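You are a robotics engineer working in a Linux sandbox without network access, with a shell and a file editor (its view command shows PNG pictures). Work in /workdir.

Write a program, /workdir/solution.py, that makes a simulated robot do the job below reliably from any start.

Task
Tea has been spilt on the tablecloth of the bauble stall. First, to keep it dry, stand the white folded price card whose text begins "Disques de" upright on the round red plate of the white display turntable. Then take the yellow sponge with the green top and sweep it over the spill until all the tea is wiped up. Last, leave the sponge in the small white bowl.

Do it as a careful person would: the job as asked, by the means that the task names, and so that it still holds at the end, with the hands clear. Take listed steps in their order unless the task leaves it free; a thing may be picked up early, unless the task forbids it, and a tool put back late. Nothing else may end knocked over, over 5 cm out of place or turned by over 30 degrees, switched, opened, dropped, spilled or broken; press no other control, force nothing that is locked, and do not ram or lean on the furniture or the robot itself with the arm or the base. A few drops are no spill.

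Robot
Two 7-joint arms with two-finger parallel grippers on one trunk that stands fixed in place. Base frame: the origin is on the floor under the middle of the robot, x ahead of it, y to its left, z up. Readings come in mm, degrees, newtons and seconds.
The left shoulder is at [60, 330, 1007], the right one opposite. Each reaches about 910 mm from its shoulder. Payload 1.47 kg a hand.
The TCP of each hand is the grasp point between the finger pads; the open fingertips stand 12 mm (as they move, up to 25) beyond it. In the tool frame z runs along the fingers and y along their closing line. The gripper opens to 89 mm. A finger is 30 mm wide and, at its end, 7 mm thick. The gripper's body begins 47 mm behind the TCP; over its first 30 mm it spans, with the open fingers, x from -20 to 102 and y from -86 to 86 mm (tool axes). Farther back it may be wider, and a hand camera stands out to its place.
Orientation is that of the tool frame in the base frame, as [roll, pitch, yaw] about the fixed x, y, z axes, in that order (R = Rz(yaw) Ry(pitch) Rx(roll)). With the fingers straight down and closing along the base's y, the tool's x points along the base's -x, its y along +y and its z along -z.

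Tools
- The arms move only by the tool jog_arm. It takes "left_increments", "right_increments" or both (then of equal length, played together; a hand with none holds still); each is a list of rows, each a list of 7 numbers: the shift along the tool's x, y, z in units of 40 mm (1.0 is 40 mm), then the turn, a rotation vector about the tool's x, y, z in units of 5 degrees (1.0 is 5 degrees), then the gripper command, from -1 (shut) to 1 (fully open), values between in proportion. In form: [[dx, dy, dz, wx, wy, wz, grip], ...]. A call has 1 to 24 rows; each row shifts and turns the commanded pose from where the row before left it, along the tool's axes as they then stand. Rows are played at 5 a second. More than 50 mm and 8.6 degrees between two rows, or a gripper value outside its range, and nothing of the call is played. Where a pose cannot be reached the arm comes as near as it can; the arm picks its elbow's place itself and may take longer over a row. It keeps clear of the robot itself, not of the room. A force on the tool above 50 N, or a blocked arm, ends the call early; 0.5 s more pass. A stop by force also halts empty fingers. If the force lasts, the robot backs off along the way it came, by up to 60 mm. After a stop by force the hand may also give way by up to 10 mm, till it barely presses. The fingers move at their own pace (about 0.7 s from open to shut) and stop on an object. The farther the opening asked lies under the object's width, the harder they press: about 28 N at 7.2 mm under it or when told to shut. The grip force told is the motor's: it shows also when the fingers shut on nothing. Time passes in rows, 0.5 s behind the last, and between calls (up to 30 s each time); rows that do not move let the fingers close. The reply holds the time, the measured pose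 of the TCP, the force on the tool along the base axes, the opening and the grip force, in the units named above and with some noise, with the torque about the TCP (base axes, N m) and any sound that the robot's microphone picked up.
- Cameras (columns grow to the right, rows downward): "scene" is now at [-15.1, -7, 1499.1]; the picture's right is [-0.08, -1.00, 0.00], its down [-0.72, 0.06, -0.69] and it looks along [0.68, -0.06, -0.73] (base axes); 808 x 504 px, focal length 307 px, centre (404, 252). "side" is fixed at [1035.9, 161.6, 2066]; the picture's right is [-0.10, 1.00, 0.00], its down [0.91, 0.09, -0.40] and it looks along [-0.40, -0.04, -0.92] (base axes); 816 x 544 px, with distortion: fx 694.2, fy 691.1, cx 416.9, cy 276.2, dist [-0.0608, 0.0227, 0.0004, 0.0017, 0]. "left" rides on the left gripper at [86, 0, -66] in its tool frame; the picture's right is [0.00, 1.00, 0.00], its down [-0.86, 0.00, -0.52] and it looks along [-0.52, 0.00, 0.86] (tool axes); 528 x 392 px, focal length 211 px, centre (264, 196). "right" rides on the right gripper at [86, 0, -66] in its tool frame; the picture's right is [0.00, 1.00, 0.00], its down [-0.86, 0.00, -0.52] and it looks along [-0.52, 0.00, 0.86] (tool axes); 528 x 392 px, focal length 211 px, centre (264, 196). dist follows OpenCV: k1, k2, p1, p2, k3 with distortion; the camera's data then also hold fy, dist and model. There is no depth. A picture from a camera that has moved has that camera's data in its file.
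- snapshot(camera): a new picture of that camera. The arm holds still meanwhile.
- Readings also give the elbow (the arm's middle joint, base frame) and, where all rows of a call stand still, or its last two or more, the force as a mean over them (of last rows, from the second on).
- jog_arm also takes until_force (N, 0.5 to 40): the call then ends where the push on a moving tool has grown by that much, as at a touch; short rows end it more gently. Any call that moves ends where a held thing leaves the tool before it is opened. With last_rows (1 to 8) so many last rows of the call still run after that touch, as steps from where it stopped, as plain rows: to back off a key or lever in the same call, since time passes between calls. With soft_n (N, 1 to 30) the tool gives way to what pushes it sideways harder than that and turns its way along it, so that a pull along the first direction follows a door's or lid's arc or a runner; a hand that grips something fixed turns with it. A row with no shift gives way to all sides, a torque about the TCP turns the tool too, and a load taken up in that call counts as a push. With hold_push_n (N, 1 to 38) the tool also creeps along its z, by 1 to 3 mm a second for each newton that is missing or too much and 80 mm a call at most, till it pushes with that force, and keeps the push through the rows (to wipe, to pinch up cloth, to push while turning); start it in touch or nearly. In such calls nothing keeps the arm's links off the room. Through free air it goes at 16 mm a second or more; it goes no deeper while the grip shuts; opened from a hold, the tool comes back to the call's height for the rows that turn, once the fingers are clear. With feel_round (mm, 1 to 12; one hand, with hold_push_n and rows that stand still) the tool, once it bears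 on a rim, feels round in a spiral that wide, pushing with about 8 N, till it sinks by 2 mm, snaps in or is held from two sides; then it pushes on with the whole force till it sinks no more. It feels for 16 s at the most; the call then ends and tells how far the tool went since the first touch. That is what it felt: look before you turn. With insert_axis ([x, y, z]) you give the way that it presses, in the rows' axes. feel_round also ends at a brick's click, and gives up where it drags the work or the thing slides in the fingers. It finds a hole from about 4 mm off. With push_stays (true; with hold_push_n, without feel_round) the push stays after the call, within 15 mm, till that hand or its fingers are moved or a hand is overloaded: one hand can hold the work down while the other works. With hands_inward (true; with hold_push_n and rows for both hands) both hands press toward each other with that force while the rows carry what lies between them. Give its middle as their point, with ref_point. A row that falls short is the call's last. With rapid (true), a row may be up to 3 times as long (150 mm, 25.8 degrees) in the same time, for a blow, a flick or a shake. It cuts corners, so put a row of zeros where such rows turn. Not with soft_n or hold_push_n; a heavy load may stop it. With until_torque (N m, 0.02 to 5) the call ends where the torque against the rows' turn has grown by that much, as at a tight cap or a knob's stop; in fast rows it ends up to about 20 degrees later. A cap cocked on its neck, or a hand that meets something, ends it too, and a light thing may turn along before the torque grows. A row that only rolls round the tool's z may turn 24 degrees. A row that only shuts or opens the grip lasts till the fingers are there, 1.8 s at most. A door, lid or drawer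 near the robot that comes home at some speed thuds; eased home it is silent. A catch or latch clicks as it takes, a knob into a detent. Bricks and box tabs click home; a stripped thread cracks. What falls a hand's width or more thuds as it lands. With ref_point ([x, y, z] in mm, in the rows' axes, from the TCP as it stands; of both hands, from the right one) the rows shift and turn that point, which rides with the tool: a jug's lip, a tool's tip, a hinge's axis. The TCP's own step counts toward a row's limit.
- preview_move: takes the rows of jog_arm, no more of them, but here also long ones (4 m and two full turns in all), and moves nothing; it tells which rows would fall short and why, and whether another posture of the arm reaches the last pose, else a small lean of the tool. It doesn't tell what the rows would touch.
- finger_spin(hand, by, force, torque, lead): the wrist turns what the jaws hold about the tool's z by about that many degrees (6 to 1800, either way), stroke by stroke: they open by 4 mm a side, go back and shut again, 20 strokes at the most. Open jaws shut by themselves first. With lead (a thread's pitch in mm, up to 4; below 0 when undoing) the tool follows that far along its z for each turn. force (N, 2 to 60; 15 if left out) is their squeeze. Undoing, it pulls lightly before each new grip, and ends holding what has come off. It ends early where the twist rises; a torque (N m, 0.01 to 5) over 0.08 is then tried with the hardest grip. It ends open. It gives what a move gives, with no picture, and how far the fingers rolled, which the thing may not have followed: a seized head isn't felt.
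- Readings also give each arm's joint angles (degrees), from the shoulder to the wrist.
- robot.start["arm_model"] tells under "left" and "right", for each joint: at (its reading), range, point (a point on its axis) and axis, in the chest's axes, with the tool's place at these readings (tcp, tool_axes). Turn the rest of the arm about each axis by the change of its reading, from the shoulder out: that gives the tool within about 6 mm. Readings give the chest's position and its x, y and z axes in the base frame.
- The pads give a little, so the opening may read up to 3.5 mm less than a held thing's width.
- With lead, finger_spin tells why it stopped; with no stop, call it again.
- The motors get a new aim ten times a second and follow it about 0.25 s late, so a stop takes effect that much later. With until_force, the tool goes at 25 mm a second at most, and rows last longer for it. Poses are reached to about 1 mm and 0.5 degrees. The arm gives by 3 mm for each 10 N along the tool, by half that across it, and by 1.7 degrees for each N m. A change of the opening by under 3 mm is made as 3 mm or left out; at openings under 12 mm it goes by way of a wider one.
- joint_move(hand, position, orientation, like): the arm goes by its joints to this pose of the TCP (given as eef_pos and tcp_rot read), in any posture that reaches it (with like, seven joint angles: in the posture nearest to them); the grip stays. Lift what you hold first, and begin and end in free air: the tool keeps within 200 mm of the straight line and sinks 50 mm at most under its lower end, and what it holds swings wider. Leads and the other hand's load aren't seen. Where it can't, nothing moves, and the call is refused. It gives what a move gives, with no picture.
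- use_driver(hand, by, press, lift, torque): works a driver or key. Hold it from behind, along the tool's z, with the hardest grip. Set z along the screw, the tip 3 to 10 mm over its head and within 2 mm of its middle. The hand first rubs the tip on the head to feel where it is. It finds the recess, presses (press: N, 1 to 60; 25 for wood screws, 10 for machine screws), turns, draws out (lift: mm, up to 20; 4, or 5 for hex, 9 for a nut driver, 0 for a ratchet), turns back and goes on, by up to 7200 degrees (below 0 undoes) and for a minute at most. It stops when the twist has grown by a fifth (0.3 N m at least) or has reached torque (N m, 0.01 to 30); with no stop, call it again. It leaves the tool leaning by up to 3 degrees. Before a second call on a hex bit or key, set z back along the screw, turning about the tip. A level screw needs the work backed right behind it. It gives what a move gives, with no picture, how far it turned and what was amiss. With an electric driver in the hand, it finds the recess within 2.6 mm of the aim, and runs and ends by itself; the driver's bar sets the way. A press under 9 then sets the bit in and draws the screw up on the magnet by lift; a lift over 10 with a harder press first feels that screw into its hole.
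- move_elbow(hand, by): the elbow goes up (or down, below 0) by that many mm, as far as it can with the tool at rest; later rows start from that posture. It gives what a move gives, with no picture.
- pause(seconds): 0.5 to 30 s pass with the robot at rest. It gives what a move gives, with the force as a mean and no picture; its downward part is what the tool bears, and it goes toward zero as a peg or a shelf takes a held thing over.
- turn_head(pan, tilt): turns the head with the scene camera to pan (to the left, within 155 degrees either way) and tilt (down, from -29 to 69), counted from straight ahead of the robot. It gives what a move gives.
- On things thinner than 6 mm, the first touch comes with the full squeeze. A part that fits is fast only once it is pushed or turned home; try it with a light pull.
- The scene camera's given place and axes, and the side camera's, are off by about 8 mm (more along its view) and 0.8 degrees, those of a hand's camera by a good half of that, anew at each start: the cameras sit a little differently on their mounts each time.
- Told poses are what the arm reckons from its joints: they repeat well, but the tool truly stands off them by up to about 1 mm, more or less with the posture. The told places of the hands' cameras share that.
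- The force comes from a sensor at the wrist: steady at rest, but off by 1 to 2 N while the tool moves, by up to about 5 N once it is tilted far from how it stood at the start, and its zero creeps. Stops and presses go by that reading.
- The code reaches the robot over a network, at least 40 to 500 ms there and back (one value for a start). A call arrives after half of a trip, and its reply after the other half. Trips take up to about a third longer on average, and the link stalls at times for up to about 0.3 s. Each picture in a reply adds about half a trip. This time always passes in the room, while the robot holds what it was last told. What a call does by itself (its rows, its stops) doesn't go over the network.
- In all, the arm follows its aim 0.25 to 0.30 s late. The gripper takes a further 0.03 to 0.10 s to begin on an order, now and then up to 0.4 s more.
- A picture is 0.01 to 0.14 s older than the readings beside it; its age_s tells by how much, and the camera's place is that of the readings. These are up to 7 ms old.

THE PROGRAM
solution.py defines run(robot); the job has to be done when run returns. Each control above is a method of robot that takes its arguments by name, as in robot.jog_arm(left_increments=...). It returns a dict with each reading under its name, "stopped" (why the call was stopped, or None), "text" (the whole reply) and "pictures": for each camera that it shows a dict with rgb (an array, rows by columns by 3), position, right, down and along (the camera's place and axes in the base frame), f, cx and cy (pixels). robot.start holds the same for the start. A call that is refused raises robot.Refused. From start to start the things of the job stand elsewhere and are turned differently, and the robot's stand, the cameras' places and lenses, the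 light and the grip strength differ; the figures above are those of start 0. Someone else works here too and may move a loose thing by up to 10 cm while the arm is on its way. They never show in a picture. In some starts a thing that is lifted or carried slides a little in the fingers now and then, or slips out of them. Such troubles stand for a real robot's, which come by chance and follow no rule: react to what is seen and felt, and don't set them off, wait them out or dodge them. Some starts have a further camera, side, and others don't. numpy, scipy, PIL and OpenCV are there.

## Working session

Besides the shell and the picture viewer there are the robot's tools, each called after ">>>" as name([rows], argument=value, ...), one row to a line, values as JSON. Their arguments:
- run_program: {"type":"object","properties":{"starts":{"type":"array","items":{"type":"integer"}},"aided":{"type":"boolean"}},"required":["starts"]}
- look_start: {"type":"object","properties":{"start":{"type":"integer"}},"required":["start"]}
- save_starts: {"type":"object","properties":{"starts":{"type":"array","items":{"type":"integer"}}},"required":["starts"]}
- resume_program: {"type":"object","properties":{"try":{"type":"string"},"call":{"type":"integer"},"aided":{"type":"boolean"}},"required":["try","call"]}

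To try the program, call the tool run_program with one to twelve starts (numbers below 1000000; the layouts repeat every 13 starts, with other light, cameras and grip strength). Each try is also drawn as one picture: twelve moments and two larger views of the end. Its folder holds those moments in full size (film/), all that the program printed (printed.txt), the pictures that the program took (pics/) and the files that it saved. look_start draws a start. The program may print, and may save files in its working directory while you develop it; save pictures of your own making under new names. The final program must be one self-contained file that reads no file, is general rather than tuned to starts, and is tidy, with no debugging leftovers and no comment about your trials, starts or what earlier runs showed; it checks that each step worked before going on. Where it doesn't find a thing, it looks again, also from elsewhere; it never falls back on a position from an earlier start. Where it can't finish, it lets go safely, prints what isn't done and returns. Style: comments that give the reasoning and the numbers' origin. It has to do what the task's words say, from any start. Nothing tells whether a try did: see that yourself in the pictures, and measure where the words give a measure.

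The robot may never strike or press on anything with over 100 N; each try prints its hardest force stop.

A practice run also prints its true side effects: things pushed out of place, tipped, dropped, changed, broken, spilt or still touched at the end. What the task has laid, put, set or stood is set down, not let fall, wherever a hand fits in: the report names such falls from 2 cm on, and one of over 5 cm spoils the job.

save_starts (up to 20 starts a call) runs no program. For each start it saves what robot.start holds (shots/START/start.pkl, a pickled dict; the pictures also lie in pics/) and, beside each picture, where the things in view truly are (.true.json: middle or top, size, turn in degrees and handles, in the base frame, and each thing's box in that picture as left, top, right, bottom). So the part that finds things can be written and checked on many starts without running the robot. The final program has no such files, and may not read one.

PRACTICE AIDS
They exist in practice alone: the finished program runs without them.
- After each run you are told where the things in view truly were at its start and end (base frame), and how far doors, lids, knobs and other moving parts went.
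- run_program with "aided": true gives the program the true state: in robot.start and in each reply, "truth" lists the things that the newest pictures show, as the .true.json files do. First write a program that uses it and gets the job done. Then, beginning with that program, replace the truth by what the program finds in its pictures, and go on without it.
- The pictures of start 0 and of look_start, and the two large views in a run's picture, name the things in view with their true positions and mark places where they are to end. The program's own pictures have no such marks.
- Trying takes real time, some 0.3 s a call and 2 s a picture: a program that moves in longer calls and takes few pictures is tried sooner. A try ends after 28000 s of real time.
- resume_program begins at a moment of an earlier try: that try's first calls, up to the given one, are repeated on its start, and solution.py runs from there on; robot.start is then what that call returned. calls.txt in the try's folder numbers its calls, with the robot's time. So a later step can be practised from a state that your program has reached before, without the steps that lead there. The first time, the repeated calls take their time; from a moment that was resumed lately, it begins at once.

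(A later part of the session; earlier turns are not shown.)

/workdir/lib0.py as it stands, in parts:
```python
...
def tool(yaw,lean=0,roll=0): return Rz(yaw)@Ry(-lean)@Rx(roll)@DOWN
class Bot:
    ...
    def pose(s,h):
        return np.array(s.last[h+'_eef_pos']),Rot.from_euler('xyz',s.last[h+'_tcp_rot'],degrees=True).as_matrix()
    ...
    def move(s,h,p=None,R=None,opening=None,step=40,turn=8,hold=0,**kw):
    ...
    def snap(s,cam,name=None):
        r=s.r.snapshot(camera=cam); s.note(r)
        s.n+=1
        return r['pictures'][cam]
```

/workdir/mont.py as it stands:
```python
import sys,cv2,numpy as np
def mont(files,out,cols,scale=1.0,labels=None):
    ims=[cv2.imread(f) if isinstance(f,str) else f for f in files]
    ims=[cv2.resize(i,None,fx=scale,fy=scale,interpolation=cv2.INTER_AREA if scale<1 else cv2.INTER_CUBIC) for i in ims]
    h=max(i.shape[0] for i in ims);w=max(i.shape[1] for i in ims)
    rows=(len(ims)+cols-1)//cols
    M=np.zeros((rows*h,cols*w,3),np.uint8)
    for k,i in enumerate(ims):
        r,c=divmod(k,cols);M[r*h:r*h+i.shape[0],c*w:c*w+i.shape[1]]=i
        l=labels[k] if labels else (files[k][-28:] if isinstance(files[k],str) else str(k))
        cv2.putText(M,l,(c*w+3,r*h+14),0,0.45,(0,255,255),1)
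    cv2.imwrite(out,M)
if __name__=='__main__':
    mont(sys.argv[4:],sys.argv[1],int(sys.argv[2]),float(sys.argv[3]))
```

View /workdir/view/m1.png

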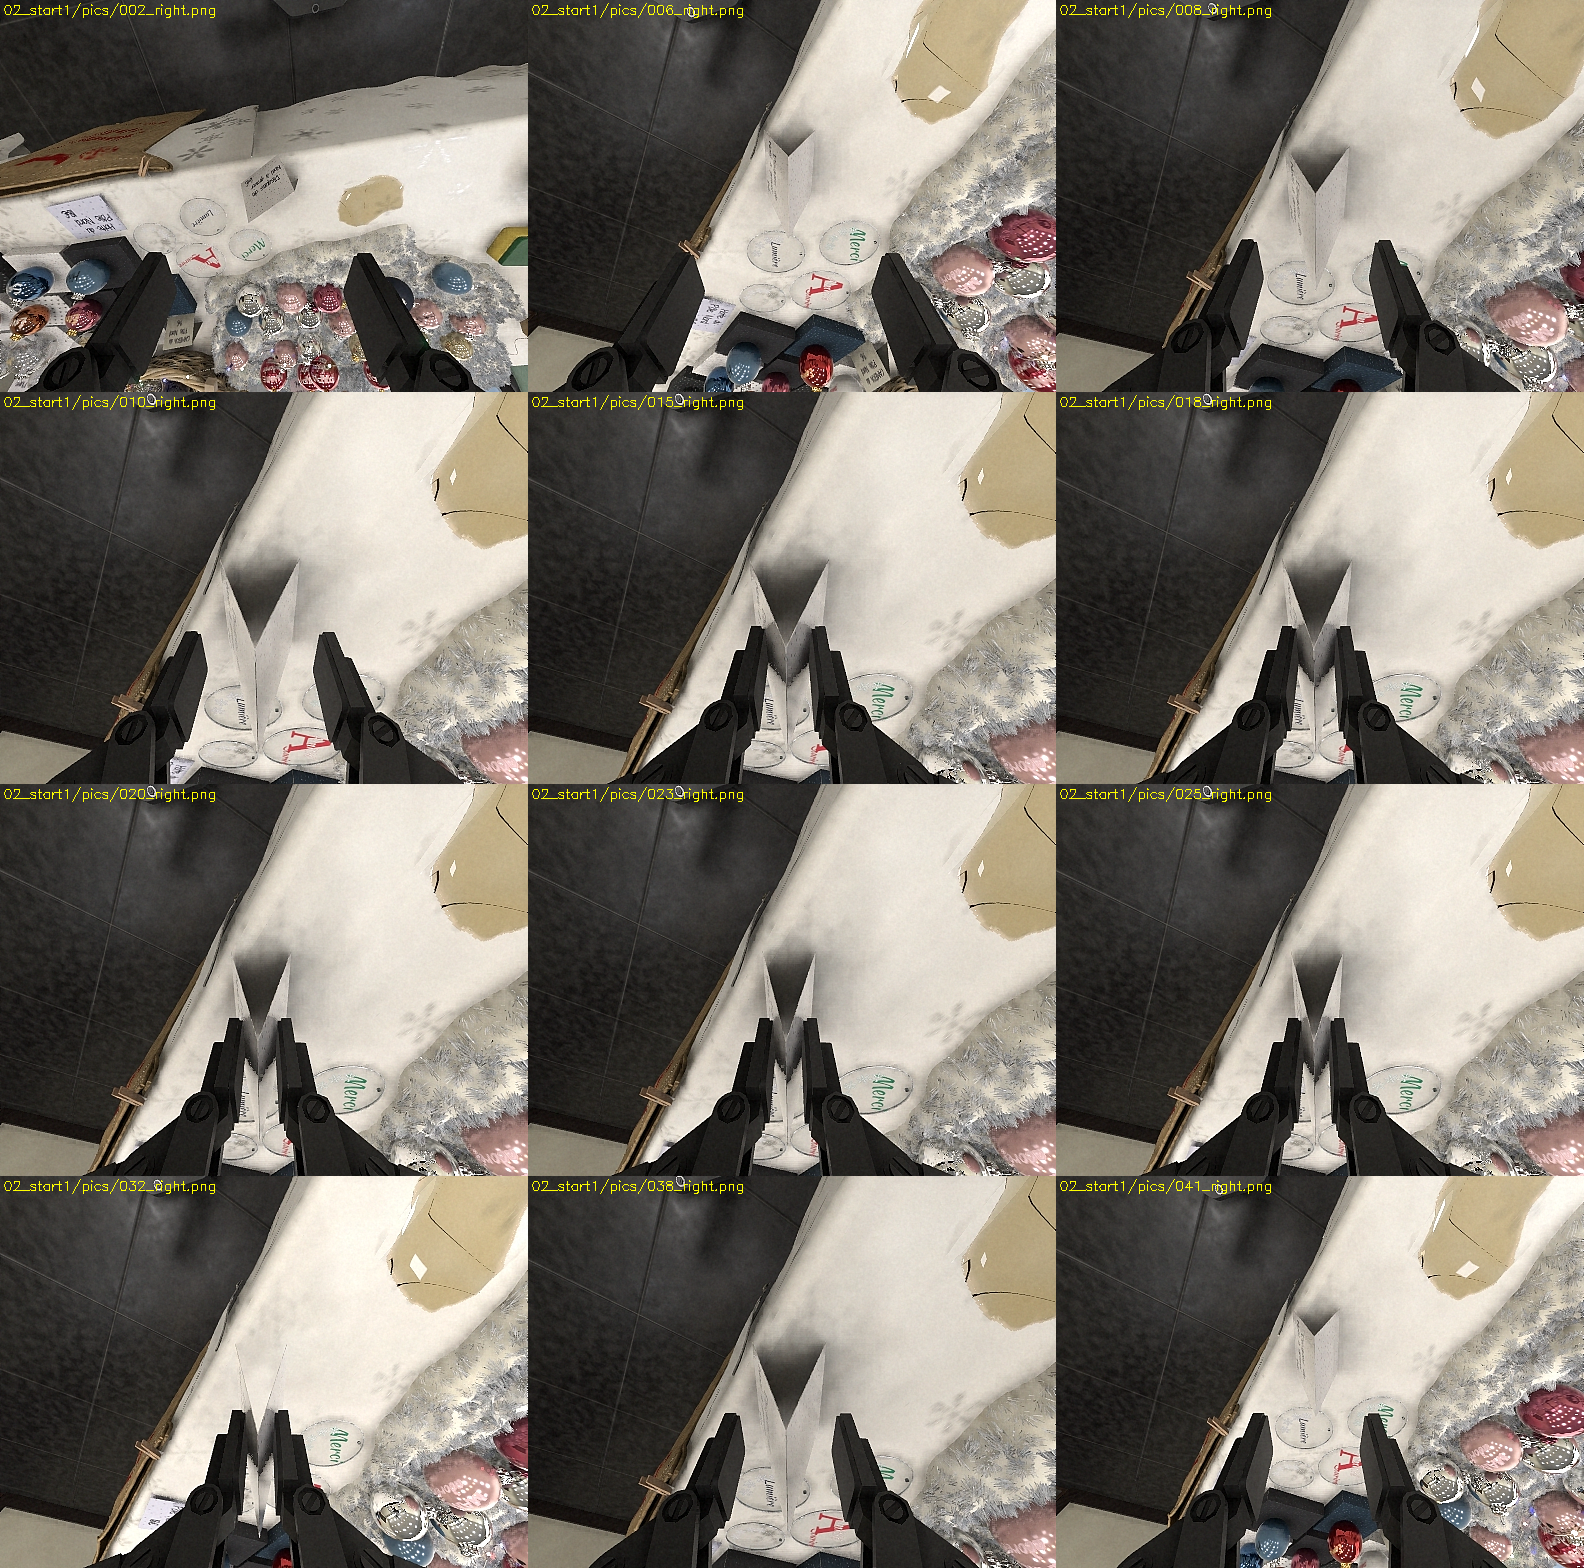

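```bash
cd /workdir; cat >> lib0.py <<'E'
def project(p,X):
    d=np.asarray(X,float)-p['position']; z=d@p['along']
    return np.stack([p['cx']+p['f']*(d@p['right'])/z,p['cy']+p['f']*(d@p['down'])/z],-1)
def ortho(p,x0,x1,y0,y1,z,res=1.):
    X,Y=np.meshgrid(np.arange(x0,x1,res),np.arange(y0,y1,res),indexing='ij')
    uv=project(p,np.stack([X,Y,np.full(X.shape,z)],-1)).astype(np.float32)
    return cv2.remap(p['rgb'],uv[...,0],uv[...,1],cv2.INTER_LINEAR),X,Y
def tea(p,c,r=130):
    im,X,Y=ortho(p,c[0]-r,c[0]+r,c[1]-r,c[1]+r,751)
    f=cv2.GaussianBlur(im.astype(np.float32),(0,0),1.5)+1
    y=np.log(f[...,0]+f[...,1])-np.log(2*f[...,2]); ok=f.sum(2)>300
    y-=np.median(y[f.sum(2)>450])
    m=((y>0.17)&ok&(f[...,0]<1.3*f[...,1])).astype(np.uint8)
    n,l,st,ce=cv2.connectedComponentsWithStats(m)
    if n<2: return None
    k=1+np.argmax(st[1:,4]); return np.stack([X[l==k],Y[l==k]],-1)
E
cat > exp.py <<'E'
def run(robot):
    b=Bot(robot)
    c=b.truth['christmas disc price card']; C=np.array(c['centre']); yaw=(c['yaw']+180)%180-180
    lev={516:20,524:16,617:13}[int(C[0])]
    b.move('right',[C[0]-20,C[1]+60,980],tool(-10)); p=b.snap('right')
    T=tea(p,C+[30,140,0]); print('tea',T.mean(0),T.min(0),T.max(0),len(T))
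    b.move('right',[C[0],C[1],850],tool(yaw),opening=60)
    b.move('right',[C[0],C[1],812],tool(yaw),step=15)
    b.move('right',opening=28,hold=2)
    b.move('right',opening=lev,hold=3); b.snap('right'); print(b.truth['christmas disc price card'])
    b.move('right',[C[0],C[1],860],tool(yaw),step=15); b.snap('right');print(b.truth['christmas disc price card'])
    b.move('right',[C[0]+30,C[1]+100,860],tool(yaw-30),step=30); b.snap('right');print(b.truth['christmas disc price card'])
    b.move('right',[C[0],C[1],860],tool(yaw),step=30)
    b.move('right',[C[0],C[1],812],tool(yaw),step=15)
    b.move('right',opening=50,hold=2)
    b.move('right',[C[0],C[1],900],tool(yaw),step=25); b.snap('right');print(b.truth['christmas disc price card'])
    if lev==20: return
    s=b.truth['sponge']; S=np.array(s['centre']); k=np.array(s['corners'])[:,:2]
    e=max((k[1]-k[0],k[2]-k[1]),key=np.linalg.norm); sy=(np.degrees(np.arctan2(e[1],e[0]))+160)%180-160
    print('sponge yaw',sy)
    b.move('right',[S[0],S[1],900],tool(sy),opening=89); b.snap('right')
    b.move('right',[S[0],S[1],779],step=25); b.snap('right')
    for o in (62,58,54,50,46): b.move('right',opening=o,hold=2)
    b.snap('right');print(b.truth['sponge'])
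    b.move('right',[S[0],S[1],860],step=25); b.snap('right');print(b.truth['sponge'])
    t=T.mean(0)
    b.move('right',[t[0],t[1]-20,860],tool(0)); b.snap('right')
    b.move('right',[t[0],t[1]-20,790],step=25)
    b.move('right',[t[0],t[1]-20,770],step=3,until_force=3); b.snap('right');print(b.truth['sponge'])
    z=b.pose('right')[0][2]
    for i in range(2):
        b.move('right',[t[0],t[1]+20,z],step=10); b.snap('right');print(b.truth['sponge'])
        b.move('right',[t[0],t[1]-20,z],step=10); b.snap('right')
    b.move('right',[t[0],t[1]-20,880],step=25); b.snap('right');b.snap('side')
    b.move('right',[t[0]+40,t[1]-20,880],step=25); b.snap('right')
E
cat lib0.py exp.py > solution.py
```

```text
(no output)
```

>>> run_program(starts=[1,3,5], aided=true)

```text
start 1: the program ran to its end; ended at 24 s after 16 calls; force stops 0; side effects: sponge was laid on the spill, not wiped over it; picture: runs/003_start1/film.png
truly, at the start (base frame, mm): christmas disc price card middle [516.0, -231.0, 787.0], turned -59.0 degrees; turntable top [638.0, 385.0, 796.0], turned 72.0 degrees; sponge middle [710.0, 200.0, 766.0]; weighing bowl middle [560.0, 200.0, 774.0], turned -90.0 degrees; acrylic disc middle [567.0, -353.0, 751.0], turned -60.0 degrees; acrylic disc middle [644.0, -287.0, 751.0], turned -52.0 degrees; bauble middle [741.0, -47.0, 814.0], turned -27.0 degrees; wooden peg middle [463.0, -413.0, 746.0], turned -90.0 degrees; bauble middle [753.0, -223.0, 790.0], turned -33.0 degrees; bauble cap middle [757.0, -15.0, 823.0], turned -27.0 degrees; bauble cap middle [773.0, -193.0, 797.0], turned -33.0 degrees; bauble middle [770.0, -153.0, 787.0], turned -32.0 degrees; bauble cap middle [788.0, -123.0, 794.0], turned -32.0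 degrees; turntable plate middle [638.0, 385.0, 792.0], turned to 0.0 degrees (shut 0.0, open 360.0); bauble middle [754.0, -303.0, 789.0], turned -36.0 degrees; bauble cap middle [776.0, -273.0, 795.0], turned -36.0 degrees
truly, at the end (base frame, mm): christmas disc price card middle [562.0, -179.0, 787.0], turned -49.0 degrees; turntable top [638.0, 385.0, 796.0], turned 72.0 degrees; sponge middle [710.0, 200.0, 766.0]; weighing bowl middle [560.0, 200.0, 774.0], turned -90.0 degrees; acrylic disc middle [567.0, -353.0, 751.0], turned -60.0 degrees; acrylic disc middle [644.0, -287.0, 751.0], turned -52.0 degrees; wooden peg middle [463.0, -413.0, 746.0], turned -90.0 degrees; bauble middle [753.0, -223.0, 790.0], turned -33.0 degrees; acrylic disc middle [669.0, -391.0, 751.0], turned -62.0 degrees; bauble middle [754.0, -303.0, 789.0], turned -36.0 degrees; bauble cap middle [773.0, -193.0, 797.0], turned -33.0 degrees; bauble cap middle [776.0, -273.0, 795.0], turned -36.0 degrees; acrylic disc middle [600.0, -456.0, 751.0], turned -70.0 degrees; bauble middle [770.0, -153.0, 787.0], turned -32.0 degrees; bauble middle [741.0, -47.0, 814.0], turned -27.0 degrees; bauble cap middle [811.0, -284.0, 831.0], turned -41.0 degrees
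truly, parts that move: turntable plate turns from 0 (shut) to 360 (open) degrees: 0 at the start, 0 to 0 on the way, 0 at the end
50.] got [515.6, -232.0, 849.3] rot [-179.9, 0.2, 120.9] F [0.1, 0.1, 0.2] op 60.2 gf 0.1 q [72.8, 18.5, -62.5, 126.5, 22.3, 47.0, -125.0] stop None pics []
t6.2 right want [ 516. -231.  812.] got [516.7, -230.7, 812.9] rot [179.9, -0.1, 121.1] F [0.1, 0.0, -0.1] op 60.2 gf 0.1 q [66.7, 23.2, -55.5, 127.1, 28.8, 42.9, -129.6] stop None pics []
t8.2 right want [ 516.7 -230.7  812.9] got [516.5, -230.4, 813.1] rot [179.9, -0.1, 121.1] F [-0.1, 0.0, 0.1] op 28.2 gf 0.1 q [66.7, 23.2, -55.6, 127.2, 28.8, 42.9, -129.5] stop None pics []
t10.3 right want [ 516.5 -230.4  813.1] got [516.5, -230.4, 813.1] rot [179.9, -0.1, 121.1] F [-0.1, -0.2, 0.0] op 19.8 gf 0.0 q [66.7, 23.2, -55.6, 127.2, 28.8, 42.9, -129.5] stop None pics []
{'name': 'christmas disc price card', 'centre': [562.0, -179.0, 787.0], 'size': [74.0, 51.0, 74.0], 'yaw': -49.0, 'tilt': 0, 'foot_top_z': [750.0, 824.0]}
t12.8 right want [ 516. -231.  860.] got [515.8, -230.5, 859.2] rot [179.8, -0.1, 121.1] F [-0.1, -0.1, -0.2] op 19.8 gf 0.1 q [73.8, 16.9, -63.6, 126.1, 20.8, 48.0, -124.1] stop None pics []
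{'name': 'christmas disc price card', 'centre': [562.0, -179.0, 787.0], 'size': [74.0, 51.0, 74.0], 'yaw': -49.0, 'tilt': 0, 'foot_top_z': [750.0, 824.0]}
t15.2 right want [ 546. -131.  860.] got [545.5, -131.7, 859.5] rot [-179.7, 0.5, 90.9] F [0.0, -0.4, 0.1] op 19.8 gf 0.2 q [75.2, 31.9, -59.9, 111.0, 32.6, 56.7, -90.9] stop None pics []
{'name': 'christmas disc price card', 'centre': [562.0, -179.0, 787.0], 'size': [74.0, 51.0, 74.0], 'yaw': -49.0, 'tilt': 0, 'foot_top_z': [750.0, 824.0]}
t17.5 right want [ 516. -231.  860.] got [515.7, -230.0, 859.7] rot [179.5, -0.1, 121.4] F [0.0, -0.3, -0.2] op 19.8 gf 0.0 q [74.4, 16.8, -64.1, 126.3, 20.9, 47.7, -124.4] stop None pics []
t19.3 right want [ 516. -231.  812.] got [516.5, -232.4, 812.3] rot [-179.9, -0.1, 120.6] F [-0.1, -0.4, -0.1] op 19.8 gf 0.1 q [67.7, 24.2, -56.9, 127.0, 30.1, 43.5, -130.2] stop None pics []
t21.3 right want [ 516.5 -232.4  812.3] got [516.3, -231.9, 812.4] rot [-179.9, -0.1, 120.7] F [0.0, -0.1, 0.0] op 49.9 gf 0.0 q [67.7, 24.1, -56.9, 127.0, 30.0, 43.4, -130.2] stop None pics []
t23.1 right want [ 516. -231.  900.] got [516.4, -230.7, 900.2] rot [-180.0, 0.4, 121.2] F [0.2, -0.1, 0.1] op 49.9 gf 0.1 q [81.1, 11.5, -71.0, 123.6, 13.2, 53.2, -118.7] stop None pics []
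{'name': 'christmas disc price card', 'centre': [562.0, -179.0, 787.0], 'size': [74.0, 51.0, 74.0], 'yaw': -49.0, 'tilt': 0, 'foot_top_z': [750.0, 824.0]}

start 3: the program ran to its end; ended at 58 s after 46 calls; force stops 0; side effects: sponge is still touched; picture: runs/003_start3/film.png
truly, at the start (base frame, mm): christmas disc price card middle [524.0, -343.0, 787.0], turned -47.0 degrees; turntable top [588.0, 273.0, 796.0], turned 117.0 degrees; sponge middle [615.0, -33.0, 766.0]; weighing bowl middle [655.0, 100.0, 774.0], turned -96.0 degrees; turntable plate middle [588.0, 273.0, 792.0], turned to 0.0 degrees (shut 0.0, open 360.0); acrylic disc middle [567.0, -453.0, 751.0], turned -60.0 degrees; acrylic disc middle [644.0, -387.0, 751.0], turned -52.0 degrees; display turntable middle [588.0, 273.0, 768.0], turned 117.0 degrees; wooden peg middle [463.0, -513.0, 746.0], turned -90.0 degrees; bauble middle [753.0, -323.0, 790.0], turned -33.0 degrees; bauble middle [741.0, -147.0, 814.0], turned -27.0 degrees; bauble cap middle [773.0, -293.0, 797.0], turned -33.0 degrees; bauble middle [770.0, -253.0, 787.0], turned -32.0 degrees; bauble middle [754.0, -403.0, 789.0], turned -36.0 degrees; bauble cap middle [776.0, -373.0, 795.0], turned -36.0 degrees; acrylic disc middle [669.0, -491.0, 751.0], turned -62.0 degrees
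truly, at the end (base frame, mm): christmas disc price card middle [523.0, -339.0, 787.0], turned -47.0 degrees; turntable top [588.0, 273.0, 796.0], turned 117.0 degrees; sponge middle [621.0, -191.0, 862.0]; weighing bowl middle [655.0, 100.0, 774.0], turned -96.0 degrees; bauble middle [741.0, -147.0, 814.0], turned -27.0 degrees; bauble cap middle [757.0, -115.0, 823.0], turned -27.0 degrees; bauble middle [770.0, -253.0, 787.0], turned -32.0 degrees; bauble cap middle [788.0, -223.0, 794.0], turned -32.0 degrees; bauble cap middle [773.0, -293.0, 797.0], turned -33.0 degrees; bauble middle [753.0, -323.0, 790.0], turned -33.0 degrees; bauble middle [749.0, -30.0, 786.0], turned -25.0 degrees; acrylic disc middle [644.0, -387.0, 751.0], turned -52.0 degrees; bauble middle [841.0, -145.0, 801.0], turned -32.0 degrees; bauble middle [818.0, -297.0, 787.0], turned -87.0 degrees; bauble cap middle [764.0, 1.0, 795.0], turned -25.0 degrees; bauble cap middle [776.0, -373.0, 795.0], turned -36.0 degrees
truly, parts that move: turntable plate turns from 0 (shut) to 360 (open) degrees: 0 at the start, 0 to 0 on the way, 0 at the end
, [561.0, -39.0, 828.0], [637.0, -81.0, 828.0]], 'top_z': 857.0}
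t40.4 right want [ 581.  -190.9  860. ] got [580.7, -190.2, 859.4] rot [-179.9, 0.1, -180.0] F [-0.1, 0.0, 0.0] op 47.6 gf 6.6 q [43.8, 23.1, -31.7, 109.2, 15.0, 51.8, -175.2] stop None pics []
t43.0 right want [ 581.  -190.9  790. ] got [581.1, -191.5, 790.6] rot [-179.9, 0.1, -180.0] F [0.2, -0.2, 0.0] op 47.6 gf 7.1 q [34.9, 28.8, -21.4, 111.6, 15.0, 42.3, -175.3] stop None pics []
t44.8 right want [ 581.  -190.9  770. ] got [582.1, -191.2, 782.6] rot [-179.9, 0.1, -180.0] F [0.2, -0.4, 1.4] op 48.1 gf 7.7 q [34.4, 29.8, -20.8, 111.5, 15.3, 41.3, -175.5] stop stopped in row 5 (right hand): the force on the tool changed by as much as was asked; the commanded pose now lies on the row's line, as far along as the tool got pics []
{'name': 'sponge', 'centre': [582.0, -191.0, 767.0], 'corners': [[626.0, -221.0, 754.0], [625.0, -160.0, 754.0], [538.0, -161.0, 754.0], [538.0, -222.0, 754.0]], 'top_z': 783.0}
t46.8 right want [ 581.  -150.9  782.6] got [580.6, -151.3, 782.4] rot [-179.8, 0.0, -180.0] F [-0.8, -1.0, 1.1] op 48.1 gf 6.8 q [33.5, 30.7, -15.8, 108.9, 11.7, 42.0, -168.9] stop None pics []
{'name': 'sponge', 'centre': [580.0, -152.0, 767.0], 'corners': [[624.0, -182.0, 754.0], [624.0, -121.0, 779.0], [536.0, -121.0, 753.0], [537.0, -183.0, 754.0]], 'top_z': 783.0}
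t48.7 right want [ 581.  -190.9  782.6] got [580.8, -190.4, 782.7] rot [-179.9, 0.1, -180.0] F [0.6, -0.4, 0.9] op 47.6 gf 7.5 q [27.5, 28.5, -13.2, 111.9, 9.5, 40.5, -171.4] stop None pics []
t50.6 right want [ 581.  -150.9  782.6] got [581.1, -150.8, 782.4] rot [-179.8, 0.0, -180.0] F [0.1, -1.2, 1.3] op 48.1 gf 7.0 q [30.1, 30.3, -11.9, 108.8, 8.7, 41.7, -166.8] stop None pics []
{'name': 'sponge', 'centre': [581.0, -151.0, 766.0], 'corners': [[625.0, -182.0, 754.0], [625.0, -121.0, 779.0], [537.0, -121.0, 779.0], [537.0, -182.0, 754.0]], 'top_z': 783.0}
t53.5 right want [ 581.  -190.9  782.6] got [581.0, -190.6, 782.2] rot [-179.9, 0.1, -180.0] F [-0.2, 0.0, 1.9] op 48.1 gf 7.4 q [26.3, 28.5, -12.1, 111.9, 8.7, 40.4, -170.9] stop None pics []
t55.4 right want [ 581.  -190.9  880. ] got [581.4, -191.3, 879.4] rot [-179.9, 0.0, -180.0] F [-0.1, -0.5, -0.3] op 47.6 gf 7.0 q [26.3, 18.8, -12.5, 108.2, 4.8, 53.5, -168.3] stop None pics []
t57.2 right want [ 621.  -190.9  880. ] got [621.2, -190.6, 880.2] rot [-179.9, 0.1, -180.0] F [0.0, -0.7, -0.2] op 47.6 gf 6.5 q [26.2, 26.0, -14.4, 97.7, 7.3, 57.2, -170.7] stop None pics []

start 5: the program ran to its end; ended at 67 s after 46 calls; force stops 0; side effects: sponge is still touched; picture: runs/003_start5/film.png
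truly, at the start (base frame, mm): christmas disc price card middle [617.0, -298.0, 787.0], turned -56.0 degrees; turntable top [561.0, 309.0, 796.0], turned 44.0 degrees; sponge middle [594.0, -43.0, 766.0]; weighing bowl middle [580.0, 106.0, 774.0], turned -8.0 degrees; turntable plate middle [561.0, 309.0, 792.0], turned to 0.0 degrees (shut 0.0, open 360.0); display turntable middle [561.0, 309.0, 768.0], turned 44.0 degrees; turntable switch middle [613.0, 245.0, 767.0], slid to 0.0 (shut 0.0, open 14.0); small yarn tree middle [945.0, 361.0, 998.0], turned -90.0 degrees; bauble cap middle [764.0, 1.0, 795.0], turned -25.0 degrees; bauble middle [741.0, -147.0, 814.0], turned -27.0 degrees; wooden sledge middle [928.0, 371.0, 820.0], turned -34.0 degrees; bauble cap middle [757.0, -115.0, 823.0], turned -27.0 degrees; acrylic disc middle [644.0, -387.0, 751.0], turned -52.0 degrees; acrylic disc middle [567.0, -453.0, 751.0], turned -60.0 degrees; bauble middle [749.0, -30.0, 786.0], turned -25.0 degrees; wooden peg middle [463.0, -513.0, 746.0], turned -90.0 degrees
truly, at the end (base frame, mm): christmas disc price card middle [617.0, -300.0, 787.0], turned -56.0 degrees; turntable top [561.0, 309.0, 796.0], turned 44.0 degrees; sponge middle [620.0, -202.0, 862.0]; weighing bowl middle [580.0, 106.0, 774.0], turned -8.0 degrees; bauble middle [741.0, -147.0, 814.0], turned -27.0 degrees; bauble cap middle [757.0, -115.0, 823.0], turned -27.0 degrees; bauble middle [770.0, -253.0, 787.0], turned -32.0 degrees; bauble cap middle [788.0, -223.0, 794.0], turned -32.0 degrees; bauble cap middle [773.0, -293.0, 797.0], turned -33.0 degrees; bauble middle [753.0, -323.0, 790.0], turned -33.0 degrees; turntable plate middle [561.0, 309.0, 792.0], turned to 0.0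 degrees (shut 0.0, open 360.0); display turntable middle [561.0, 309.0, 768.0], turned 44.0 degrees; acrylic disc middle [644.0, -387.0, 751.0], turned -52.0 degrees; turntable switch middle [613.0, 245.0, 767.0], slid to 0.0 (shut 0.0, open 14.0); bauble middle [749.0, -30.0, 786.0], turned -25.0 degrees; bauble middle [818.0, -297.0, 787.0], turned -87.0 degrees
truly, parts that move: turntable plate turns from 0 (shut) to 360 (open) degrees: 0 at the start, 0 to 0 on the way, 0 at the end; turntable switch slides from 0 (shut) to 14 (open) mm: 0 at the start, 0 to 0 on the way, 0 at the end
.0, 828.0], [548.0, -73.0, 827.0], [636.0, -77.0, 828.0]], 'top_z': 857.0}
t46.4 right want [ 580.  -201.1  860. ] got [580.4, -201.1, 861.0] rot [-180.0, 0.1, 179.9] F [0.1, -0.2, 0.0] op 48.8 gf 6.8 q [40.6, 21.9, -29.2, 110.0, 13.4, 51.3, -175.2] stop None pics []
t48.7 right want [ 580.  -201.1  790. ] got [580.5, -201.1, 788.9] rot [-180.0, 0.1, 179.9] F [-0.2, -0.1, -0.3] op 48.8 gf 6.4 q [32.0, 28.1, -19.2, 112.6, 13.5, 41.4, -175.2] stop None pics []
t50.7 right want [ 580.  -201.1  770. ] got [579.9, -200.8, 782.2] rot [-179.9, 0.1, 179.9] F [-0.2, 0.0, 1.2] op 48.8 gf 7.3 q [31.6, 28.8, -18.7, 112.7, 13.6, 40.5, -175.2] stop stopped in row 5 (right hand): the force on the tool changed by as much as was asked; the commanded pose now lies on the row's line, as far along as the tool got pics []
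{'name': 'sponge', 'centre': [580.0, -202.0, 766.0], 'corners': [[624.0, -232.0, 753.0], [623.0, -171.0, 754.0], [536.0, -171.0, 754.0], [536.0, -232.0, 753.0]], 'top_z': 783.0}
t53.3 right want [ 580.  -161.1  782.2] got [579.7, -160.6, 782.3] rot [-179.9, 0.1, 179.9] F [-0.2, -0.7, 1.1] op 48.8 gf 6.8 q [31.0, 29.8, -13.9, 110.1, 10.2, 41.2, -168.7] stop None pics []
{'name': 'sponge', 'centre': [579.0, -162.0, 766.0], 'corners': [[623.0, -193.0, 754.0], [623.0, -132.0, 754.0], [536.0, -132.0, 754.0], [536.0, -193.0, 753.0]], 'top_z': 783.0}
t56.1 right want [ 580.  -201.1  782.2] got [580.1, -201.5, 782.4] rot [-180.0, 0.1, 179.9] F [0.1, 0.4, 0.7] op 48.8 gf 6.5 q [25.1, 27.9, -11.8, 112.9, 8.5, 40.0, -171.9] stop None pics []
t58.7 right want [ 580.  -161.1  782.2] got [580.7, -161.2, 782.2] rot [-179.9, 0.1, 179.9] F [-0.2, -1.0, 1.2] op 48.8 gf 7.2 q [27.8, 29.6, -10.5, 110.0, 7.7, 41.0, -167.1] stop None pics []
{'name': 'sponge', 'centre': [580.0, -163.0, 766.0], 'corners': [[624.0, -193.0, 754.0], [624.0, -132.0, 779.0], [537.0, -132.0, 753.0], [537.0, -193.0, 754.0]], 'top_z': 782.0}
t61.3 right want [ 580.  -201.1  782.2] got [579.5, -200.8, 782.1] rot [-180.0, 0.1, 179.9] F [0.0, 0.9, 1.3] op 48.8 gf 6.9 q [24.1, 27.7, -10.7, 113.1, 7.7, 39.7, -171.2] stop None pics []
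t63.9 right want [ 580.  -201.1  880. ] got [580.3, -201.7, 879.7] rot [-179.9, 0.1, 179.9] F [0.4, 0.1, 0.0] op 48.8 gf 6.5 q [23.9, 18.0, -11.0, 109.1, 4.1, 53.2, -168.9] stop None pics []
t66.6 right want [ 620.  -201.1  880. ] got [619.8, -201.0, 879.5] rot [-180.0, 0.1, 179.9] F [-0.2, -0.2, -0.3] op 48.8 gf 6.5 q [23.9, 25.2, -12.7, 98.8, 6.4, 56.6, -171.1] stop None pics []
```

```bash
cd /workdir; for s in 3 5; do cut -c1-230 runs/003_start$s/printed.txt | head -40; done;  ls runs/003_start3/pics | grep png | tr '\n' ' '; python3 mont.py view/m1.png 3 1 $(ls runs/003_start3/pics/*right.png | tail -12)
```

```text
t1.3 right want [ 504. -283.  980.] got [504.1, -283.0, 980.4] rot [-179.8, -0.1, 170.2] F [0.0, -0.2, 0.0] op 88.9 gf 0.2 q [75.5, -11.9, -65.4, 119.6, -11.9, 66.1, -154.6] stop None pics []
tea [ 581.04886309 -170.890179  ] [ 536. -221.] [ 627. -119.] 6201
t3.5 right want [ 524. -343.  850.] got [524.1, -343.3, 849.3] rot [179.9, -0.1, 132.8] F [0.0, -0.3, -0.1] op 60.1 gf 0.1 q [61.7, 19.9, -65.5, 126.6, 25.0, 47.7, -152.6] stop None pics []
t5.0 right want [ 524. -343.  812.] got [523.9, -342.5, 811.8] rot [179.9, -0.1, 132.8] F [0.0, -0.3, 0.3] op 60.1 gf 0.0 q [55.6, 24.3, -58.3, 127.7, 30.9, 43.3, -156.6] stop None pics []
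t6.8 right want [ 523.9 -342.5  811.8] got [523.8, -342.2, 811.7] rot [179.9, -0.1, 132.8] F [0.2, -0.3, 0.3] op 28.1 gf 0.1 q [55.6, 24.3, -58.3, 127.7, 30.9, 43.3, -156.6] stop None pics []
t8.6 right want [ 523.8 -342.2  811.7] got [523.8, -342.1, 811.7] rot [179.9, -0.1, 132.8] F [-0.1, -0.3, 0.1] op 18.5 gf 7.7 q [55.6, 24.3, -58.2, 127.7, 30.9, 43.3, -156.6] stop None pics []
{'name': 'christmas disc price card', 'centre': [525.0, -342.0, 788.0], 'size': [74.0, 51.0, 74.0], 'yaw': -47.0, 'tilt': 0, 'foot_top_z': [751.0, 825.0]}
t10.4 right want [ 524. -343.  860.] got [524.4, -343.2, 860.8] rot [179.7, 0.0, 133.3] F [0.0, -0.6, -0.2] op 18.5 gf 6.7 q [63.3, 17.9, -67.3, 126.3, 22.5, 48.6, -151.5] stop None pics []
{'name': 'christmas disc price card', 'centre': [525.0, -343.0, 837.0], 'size': [74.0, 51.0, 74.0], 'yaw': -47.0, 'tilt': 0, 'foot_top_z': [799.0, 874.0]}
t12.3 right want [ 554. -243.  860.] got [554.1, -242.5, 859.3] rot [180.0, 0.3, 103.2] F [0.2, -0.5, -0.2] op 18.5 gf 6.9 q [69.3, 29.1, -64.8, 117.0, 32.3, 54.3, -115.8] stop None pics []
{'name': 'christmas disc price card', 'centre': [554.0, -243.0, 835.0], 'size': [74.0, 51.0, 74.0], 'yaw': -77.0, 'tilt': 0, 'foot_top_z': [798.0, 872.0]}
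t14.3 right want [ 524. -343.  860.] got [522.9, -343.2, 860.0] rot [179.7, -0.2, 132.8] F [-0.1, 0.0, 0.0] op 15.6 gf 0.1 q [62.7, 17.3, -66.6, 126.6, 21.9, 48.4, -150.7] stop stopped in row 4 (right hand): the held thing left th
t16.4 right want [ 524. -343.  812.] got [526.2, -343.4, 816.7] rot [179.7, 0.0, 132.9] F [-0.5, 0.1, 9.6] op 17.2 gf 5.0 q [54.7, 23.4, -57.7, 127.3, 29.5, 43.4, -155.8] stop None pics []
t18.4 right want [ 526.2 -343.4  816.7] got [526.0, -343.6, 816.3] rot [179.7, 0.0, 132.9] F [-0.1, -0.3, 0.1] op 49.7 gf 0.1 q [54.7, 23.3, -57.6, 127.4, 29.4, 43.3, -155.7] stop None pics []
t20.1 right want [ 524. -343.  900.] got [522.1, -342.3, 895.8] rot [-179.6, 0.1, 133.2] F [0.2, -0.6, 0.0] op 49.7 gf 0.1 q [68.2, 11.3, -71.8, 124.6, 13.1, 52.7, -144.4] stop None pics []
{'name': 'christmas disc price card', 'centre': [523.0, -339.0, 787.0], 'size': [74.0, 51.0, 74.0], 'yaw': -47.0, 'tilt': 0, 'foot_top_z': [750.0, 824.0]}
sponge yaw -28.559620478319857
t23.1 right want [615. -33. 900.] got [615.3, -33.0, 901.0] rot [179.9, -0.2, 151.3] F [0.2, -0.4, 0.5] op 88.4 gf 0.0 q [57.4, 42.3, -43.2, 78.4, 29.5, 70.7, -139.3] stop None pics []
t25.1 right want [615. -33. 779.] got [615.6, -33.4, 779.0] rot [179.7, -0.3, 151.3] F [-0.2, -0.2, 0.5] op 88.4 gf 0.1 q [56.6, 51.5, -39.4, 84.2, 36.5, 57.5, -143.4] stop None pics []
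t26.9 right want [615.6 -33.4 779. ] got [615.7, -33.5, 779.2] rot [179.8, -0.2, 151.3] F [-0.2, -0.2, 0.7] op 62.4 gf 1.4 q [56.6, 51.5, -39.4, 84.1, 36.5, 57.5, -143.4] stop None pics []
t28.5 right want [615.7 -33.5 779.2] got [616.0, -33.3, 779.2] rot [179.7, -0.2, 151.3] F [-0.3, -0.7, 1.9] op 59.3 gf 3.8 q [56.6, 51.5, -39.4, 84.1, 36.5, 57.4, -143.4] stop None pics []
t30.7 right want [616.  -33.3 779.2] got [615.8, -33.4, 779.5] rot [179.6, -0.1, 151.3] F [0.2, -0.5, 2.8] op 55.6 gf 5.4 q [56.7, 51.4, -39.3, 84.4, 36.5, 57.2, -143.4] stop None pics []
t32.9 right want [615.8 -33.4 779.5] got [615.8, -33.0, 779.9] rot [180.0, 0.2, 151.3] F [0.1, -0.7, 2.9] op 52.0 gf 6.9 q [56.8, 51.5, -39.5, 84.1, 36.0, 57.4, -143.0] stop None pics []
t35.0 right want [615.8 -33.  779.9] got [615.8, -32.9, 780.2] rot [-179.9, -0.1, 151.5] F [0.0, -0.6, 3.2] op 48.1 gf 7.4 q [56.5, 51.6, -39.4, 83.7, 36.0, 57.9, -143.1] stop None pics []
{'name': 'sponge', 'centre': [616.0, -33.0, 766.0], 'corners': [[669.0, -27.0, 753.0], [592.0, 15.0, 753.0], [563.0, -38.0, 753.0], [640.0, -80.0, 753.0]], 'top_z': 782.0}
t37.4 right want [615. -33. 860.] got [614.2, -33.3, 858.0] rot [-180.0, -0.1, 151.5] F [0.1, -0.5, -0.2] op 47.6 gf 6.4 q [58.3, 45.1, -43.0, 81.9, 32.2, 65.7, -141.1] stop None pics []
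{'name': 'sponge', 'centre': [614.0, -33.0, 840.0], 'corners': [[667.0, -26.0, 828.0], [590.0, 15.0, 828.0], [561.0, -39.0, 828.0], [637.0, -81.0, 828.0]], 'top_z': 857.0}
t40.4 right want [ 581.  -190.9  860. ] got [580.7, -190.2, 859.4] rot [-179.9, 0.1, -180.0] F [-0.1, 0.0, 0.0] op 47.6 gf 6.6 q [43.8, 23.1, -31.7, 109.2, 15.0, 51.8, -175.2] stop None pics []
t43.0 right want [ 581.  -190.9  790. ] got [581.1, -191.5, 790.6] rot [-179.9, 0.1, -180.0] F [0.2, -0.2, 0.0] op 47.6 gf 7.1 q [34.9, 28.8, -21.4, 111.6, 15.0, 42.3, -175.3] stop None pics []
t44.8 right want [ 581.  -190.9  770. ] got [582.1, -191.2, 782.6] rot [-179.9, 0.1, -180.0] F [0.2, -0.4, 1.4] op 48.1 gf 7.7 q [34.4, 29.8, -20.8, 111.5, 15.3, 41.3, -175.5] stop stopped in row 5 (right hand): the force on the t
{'name': 'sponge', 'centre': [582.0, -191.0, 767.0], 'corners': [[626.0, -221.0, 754.0], [625.0, -160.0, 754.0], [538.0, -161.0, 754.0], [538.0, -222.0, 754.0]], 'top_z': 783.0}
t46.8 right want [ 581.  -150.9  782.6] got [580.6, -151.3, 782.4] rot [-179.8, 0.0, -180.0] F [-0.8, -1.0, 1.1] op 48.1 gf 6.8 q [33.5, 30.7, -15.8, 108.9, 11.7, 42.0, -168.9] stop None pics []
{'name': 'sponge', 'centre': [580.0, -152.0, 767.0], 'corners': [[624.0, -182.0, 754.0], [624.0, -121.0, 779.0], [536.0, -121.0, 753.0], [537.0, -183.0, 754.0]], 'top_z': 783.0}
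t48.7 right want [ 581.  -190.9  782.6] got [580.8, -190.4, 782.7] rot [-179.9, 0.1, -180.0] F [0.6, -0.4, 0.9] op 47.6 gf 7.5 q [27.5, 28.5, -13.2, 111.9, 9.5, 40.5, -171.4] stop None pics []
t50.6 right want [ 581.  -150.9  782.6] got [581.1, -150.8, 782.4] rot [-179.8, 0.0, -180.0] F [0.1, -1.2, 1.3] op 48.1 gf 7.0 q [30.1, 30.3, -11.9, 108.8, 8.7, 41.7, -166.8] stop None pics []
{'name': 'sponge', 'centre': [581.0, -151.0, 766.0], 'corners': [[625.0, -182.0, 754.0], [625.0, -121.0, 779.0], [537.0, -121.0, 779.0], [537.0, -182.0, 754.0]], 'top_z': 783.0}
t53.5 right want [ 581.  -190.9  782.6] got [581.0, -190.6, 782.2] rot [-179.9, 0.1, -180.0] F [-0.2, 0.0, 1.9] op 48.1 gf 7.4 q [26.3, 28.5, -12.1, 111.9, 8.7, 40.4, -170.9] stop None pics []
t55.4 right want [ 581.  -190.9  880. ] got [581.4, -191.3, 879.4] rot [-179.9, 0.0, -180.0] F [-0.1, -0.5, -0.3] op 47.6 gf 7.0 q [26.3, 18.8, -12.5, 108.2, 4.8, 53.5, -168.3] stop None pics []
t57.2 right want [ 621.  -190.9  880. ] got [621.2, -190.6, 880.2] rot [-179.9, 0.1, -180.0] F [0.0, -0.7, -0.2] op 47.6 gf 6.5 q [26.2, 26.0, -14.4, 97.7, 7.3, 57.2, -170.7] stop None pics []
t2.1 right want [ 597. -238.  980.] got [597.2, -238.4, 979.9] rot [180.0, -0.2, 170.0] F [-0.3, -0.2, -0.5] op 88.7 gf 0.1 q [59.7, 24.8, -60.6, 96.2, 22.5, 72.6, -175.6] stop None pics []
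tea [ 580.03962827 -181.05663686] [ 535. -229.] [ 624. -129.] 5703
t5.1 right want [ 617. -298.  850.] got [617.5, -298.0, 850.9] rot [179.9, 0.2, 123.7] F [0.0, 0.0, 0.1] op 60.0 gf 0.1 q [52.4, 40.3, -59.5, 102.9, 39.7, 60.5, -145.8] stop None pics []
t6.7 right want [ 617. -298.  812.] got [616.8, -298.8, 811.2] rot [-180.0, 0.1, 124.3] F [-0.1, -0.1, -0.1] op 60.0 gf 0.0 q [49.8, 43.0, -55.2, 104.2, 42.3, 56.1, -147.9] stop None pics []
t8.7 right want [ 616.8 -298.8  811.2] got [616.7, -298.3, 811.4] rot [-180.0, 0.1, 124.3] F [-0.2, 0.0, 0.0] op 27.9 gf 0.0 q [49.8, 42.9, -55.2, 104.3, 42.3, 56.0, -147.9] stop None pics []
t11.2 right want [ 616.7 -298.3  811.4] got [616.7, -298.3, 811.5] rot [-180.0, 0.1, 124.3] F [0.0, -0.1, 0.2] op 16.7 gf 10.6 q [49.9, 42.9, -55.2, 104.3, 42.3, 56.1, -147.9] stop None pics []
{'name': 'christmas disc price card', 'centre': [616.0, -299.0, 787.0], 'size': [74.0, 51.0, 74.0], 'yaw': -56.0, 'tilt': 0, 'foot_top_z': [750.0, 824.0]}
t13.9 right want [ 617. -298.  860.] got [617.2, -298.0, 859.5] rot [-179.8, -0.1, 123.8] F [0.0, 0.1, -0.3] op 16.7 gf 10.9 q [52.2, 39.4, -59.6, 102.1, 38.3, 61.7, -145.1] stop None pics []
{'name': 'christmas disc price card', 'centre': [616.0, -298.0, 835.0], 'size': [74.0, 51.0, 74.0], 'yaw': -56.0, 'tilt': 0, 'foot_top_z': [798.0, 873.0]}
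t16.4 right want [ 647. -198.  860.] got [646.7, -197.9, 860.5] rot [179.6, 0.0, 94.2] F [-0.1, 0.0, -0.5] op 16.7 gf 11.1 q [56.5, 48.6, -60.5, 89.9, 44.7, 68.1, -107.3] stop None pics []
{'name': 'christmas disc price card', 'centre': [647.0, -198.0, 836.0], 'size': [74.0, 51.0, 74.0], 'yaw': -86.0, 'tilt': 0, 'foot_top_z': [799.0, 873.0]}
t19.1 right want [ 617. -298.  860.] got [616.4, -297.3, 859.9] rot [-179.9, -0.4, 123.8] F [0.0, 0.1, 0.2] op 16.7 gf 10.5 q [52.4, 39.6, -60.1, 102.1, 39.0, 62.2, -145.5] stop None pics []
t21.0 right want [ 617. -298.  812.] got [617.6, -299.1, 811.8] rot [179.8, -0.1, 123.9] F [-0.1, 0.0, -0.1] op 16.7 gf 10.4 q [49.5, 42.9, -55.1, 104.1, 42.4, 56.2, -147.8] stop None pics []
t23.1 right want [ 617.6 -299.1  811.8] got [617.7, -298.8, 812.2] rot [-180.0, 0.4, 124.0] F [-0.2, 0.0, 0.0] op 50.4 gf 0.1 q [50.5, 43.7, -56.3, 104.0, 43.1, 56.6, -147.9] stop None pics []
t24.9 right want [ 617. -298.  900.] got [616.9, -298.3, 900.6] rot [-180.0, -0.2, 124.4] F [0.0, 0.0, -0.1] op 50.4 gf 0.0 q [53.8, 36.5, -62.9, 99.9, 35.5, 66.3, -144.2] stop None pics []
{'name': 'christmas disc price card', 'centre': [617.0, -300.0, 787.0], 'size': [74.0, 51.0, 74.0], 'yaw': -56.0, 'tilt': 0, 'foot_top_z': [750.0, 824.0]}
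sponge yaw -2.573359463176814
t27.9 right want [594. -43. 900.] got [595.6, -43.5, 899.8] rot [-179.6, -0.1, 177.3] F [0.0, -0.4, 0.0] op 88.7 gf 0.1 q [63.3, 39.5, -48.0, 85.7, 30.2, 68.6, -166.7] stop None pics []
t30.7 right want [594. -43. 779.] got [594.0, -41.2, 778.8] rot [-179.8, -0.1, 177.2] F [0.1, 0.1, 0.1] op 88.7 gf 0.1 q [61.0, 48.8, -42.0, 91.0, 37.6, 55.4, -170.6] stop None pics []
t33.5 right want [594.  -41.2 778.8] got [594.0, -41.2, 779.1] rot [-179.8, -0.1, 177.2] F [-0.2, -0.1, 0.8] op 62.9 gf 1.9 q [61.0, 48.8, -42.1, 91.0, 37.5, 55.4, -170.6] stop None pics []
t35.5 right want [594.  -41.2 779.1] got [594.0, -41.0, 779.3] rot [-179.9, -0.1, 177.3] F [-0.2, -0.3, 2.0] op 59.3 gf 3.5 q [60.9, 48.7, -41.9, 91.1, 37.6, 55.3, -170.8] stop None pics []
t37.3 right want [594.  -41.  779.3] got [594.1, -40.9, 779.6] rot [-179.9, -0.1, 177.3] F [-0.4, -0.2, 2.8] op 56.0 gf 5.3 q [60.9, 48.6, -41.9, 91.0, 37.6, 55.3, -170.8] stop None pics []
t39.1 right want [594.1 -40.9 779.6] got [594.3, -40.8, 780.1] rot [-179.9, 0.0, 177.3] F [-0.5, -0.3, 3.1] op 52.1 gf 6.9 q [60.9, 48.6, -42.0, 91.0, 37.6, 55.3, -170.7] stop None pics []
t40.9 right want [594.3 -40.8 780.1] got [594.5, -40.8, 780.6] rot [180.0, 0.0, 177.3] F [-0.4, -0.5, 3.1] op 49.2 gf 7.7 q [61.0, 48.6, -42.0, 91.0, 37.5, 55.3, -170.7] stop None pics []
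{'name': 'sponge', 'centre': [594.0, -42.0, 766.0], 'corners': [[640.0, -14.0, 753.0], [552.0, -10.0, 753.0], [549.0, -70.0, 753.0], [637.0, -74.0, 753.0]], 'top_z': 782.0}
t43.6 right want [594. -43. 860.] got [593.0, -43.7, 857.3] rot [-179.9, -0.1, 177.3] F [-0.2, -0.1, -0.1] op 48.8 gf 6.3 q [63.1, 41.7, -46.2, 89.5, 32.5, 63.1, -168.2] stop None pics []
{'name': 'sponge', 'centre': [593.0, -45.0, 840.0], 'corners': [[638.0, -16.0, 828.0], [551.0, -11.0, 828.0], [548.0, -73.0, 827.0], [636.0, -77.0, 828.0]], 'top_z': 857.0}
t46.4 right want [ 580.  -201.1  860. ] got [580.4, -201.1, 861.0] rot [-180.0, 0.1, 179.9] F [0.1, -0.2, 0.0] op 48.8 gf 6.8 q [40.6, 21.9, -29.2, 110.0, 13.4, 51.3, -175.2] stop None pics []
t48.7 right want [ 580.  -201.1  790. ] got [580.5, -201.1, 788.9] rot [-180.0, 0.1, 179.9] F [-0.2, -0.1, -0.3] op 48.8 gf 6.4 q [32.0, 28.1, -19.2, 112.6, 13.5, 41.4, -175.2] stop None pics []
t50.7 right want [ 580.  -201.1  770. ] got [579.9, -200.8, 782.2] rot [-179.9, 0.1, 179.9] F [-0.2, 0.0, 1.2] op 48.8 gf 7.3 q [31.6, 28.8, -18.7, 112.7, 13.6, 40.5, -175.2] stop stopped in row 5 (right hand): the force on the to
{'name': 'sponge', 'centre': [580.0, -202.0, 766.0], 'corners': [[624.0, -232.0, 753.0], [623.0, -171.0, 754.0], [536.0, -171.0, 754.0], [536.0, -232.0, 753.0]], 'top_z': 783.0}
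t53.3 right want [ 580.  -161.1  782.2] got [579.7, -160.6, 782.3] rot [-179.9, 0.1, 179.9] F [-0.2, -0.7, 1.1] op 48.8 gf 6.8 q [31.0, 29.8, -13.9, 110.1, 10.2, 41.2, -168.7] stop None pics []
{'name': 'sponge', 'centre': [579.0, -162.0, 766.0], 'corners': [[623.0, -193.0, 754.0], [623.0, -132.0, 754.0], [536.0, -132.0, 754.0], [536.0, -193.0, 753.0]], 'top_z': 783.0}
t56.1 right want [ 580.  -201.1  782.2] got [580.1, -201.5, 782.4] rot [-180.0, 0.1, 179.9] F [0.1, 0.4, 0.7] op 48.8 gf 6.5 q [25.1, 27.9, -11.8, 112.9, 8.5, 40.0, -171.9] stop None pics []
t58.7 right want [ 580.  -161.1  782.2] got [580.7, -161.2, 782.2] rot [-179.9, 0.1, 179.9] F [-0.2, -1.0, 1.2] op 48.8 gf 7.2 q [27.8, 29.6, -10.5, 110.0, 7.7, 41.0, -167.1] stop None pics []
{'name': 'sponge', 'centre': [580.0, -163.0, 766.0], 'corners': [[624.0, -193.0, 754.0], [624.0, -132.0, 779.0], [537.0, -132.0, 753.0], [537.0, -193.0, 754.0]], 'top_z': 782.0}
t61.3 right want [ 580.  -201.1  782.2] got [579.5, -200.8, 782.1] rot [-180.0, 0.1, 179.9] F [0.0, 0.9, 1.3] op 48.8 gf 6.9 q [24.1, 27.7, -10.7, 113.1, 7.7, 39.7, -171.2] stop None pics []
t63.9 right want [ 580.  -201.1  880. ] got [580.3, -201.7, 879.7] rot [-179.9, 0.1, 179.9] F [0.4, 0.1, 0.0] op 48.8 gf 6.5 q [23.9, 18.0, -11.0, 109.1, 4.1, 53.2, -168.9] stop None pics []
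t66.6 right want [ 620.  -201.1  880. ] got [619.8, -201.0, 879.5] rot [-180.0, 0.1, 179.9] F [-0.2, -0.2, -0.3] op 48.8 gf 6.5 q [23.9, 25.2, -12.7, 98.8, 6.4, 56.6, -171.1] stop None pics []
000_left.png 000_right.png 000_scene.png 000_side.png 002_right.png 008_right.png 011_right.png 013_right.png 019_right.png 022_right.png 024_right.png 032_right.png 034_right.png 037_right.png 040_right.png 043_right.png 045_right.png 047_right.png 050_right.png 052_right.png 053_side.png 055_right.png 
```

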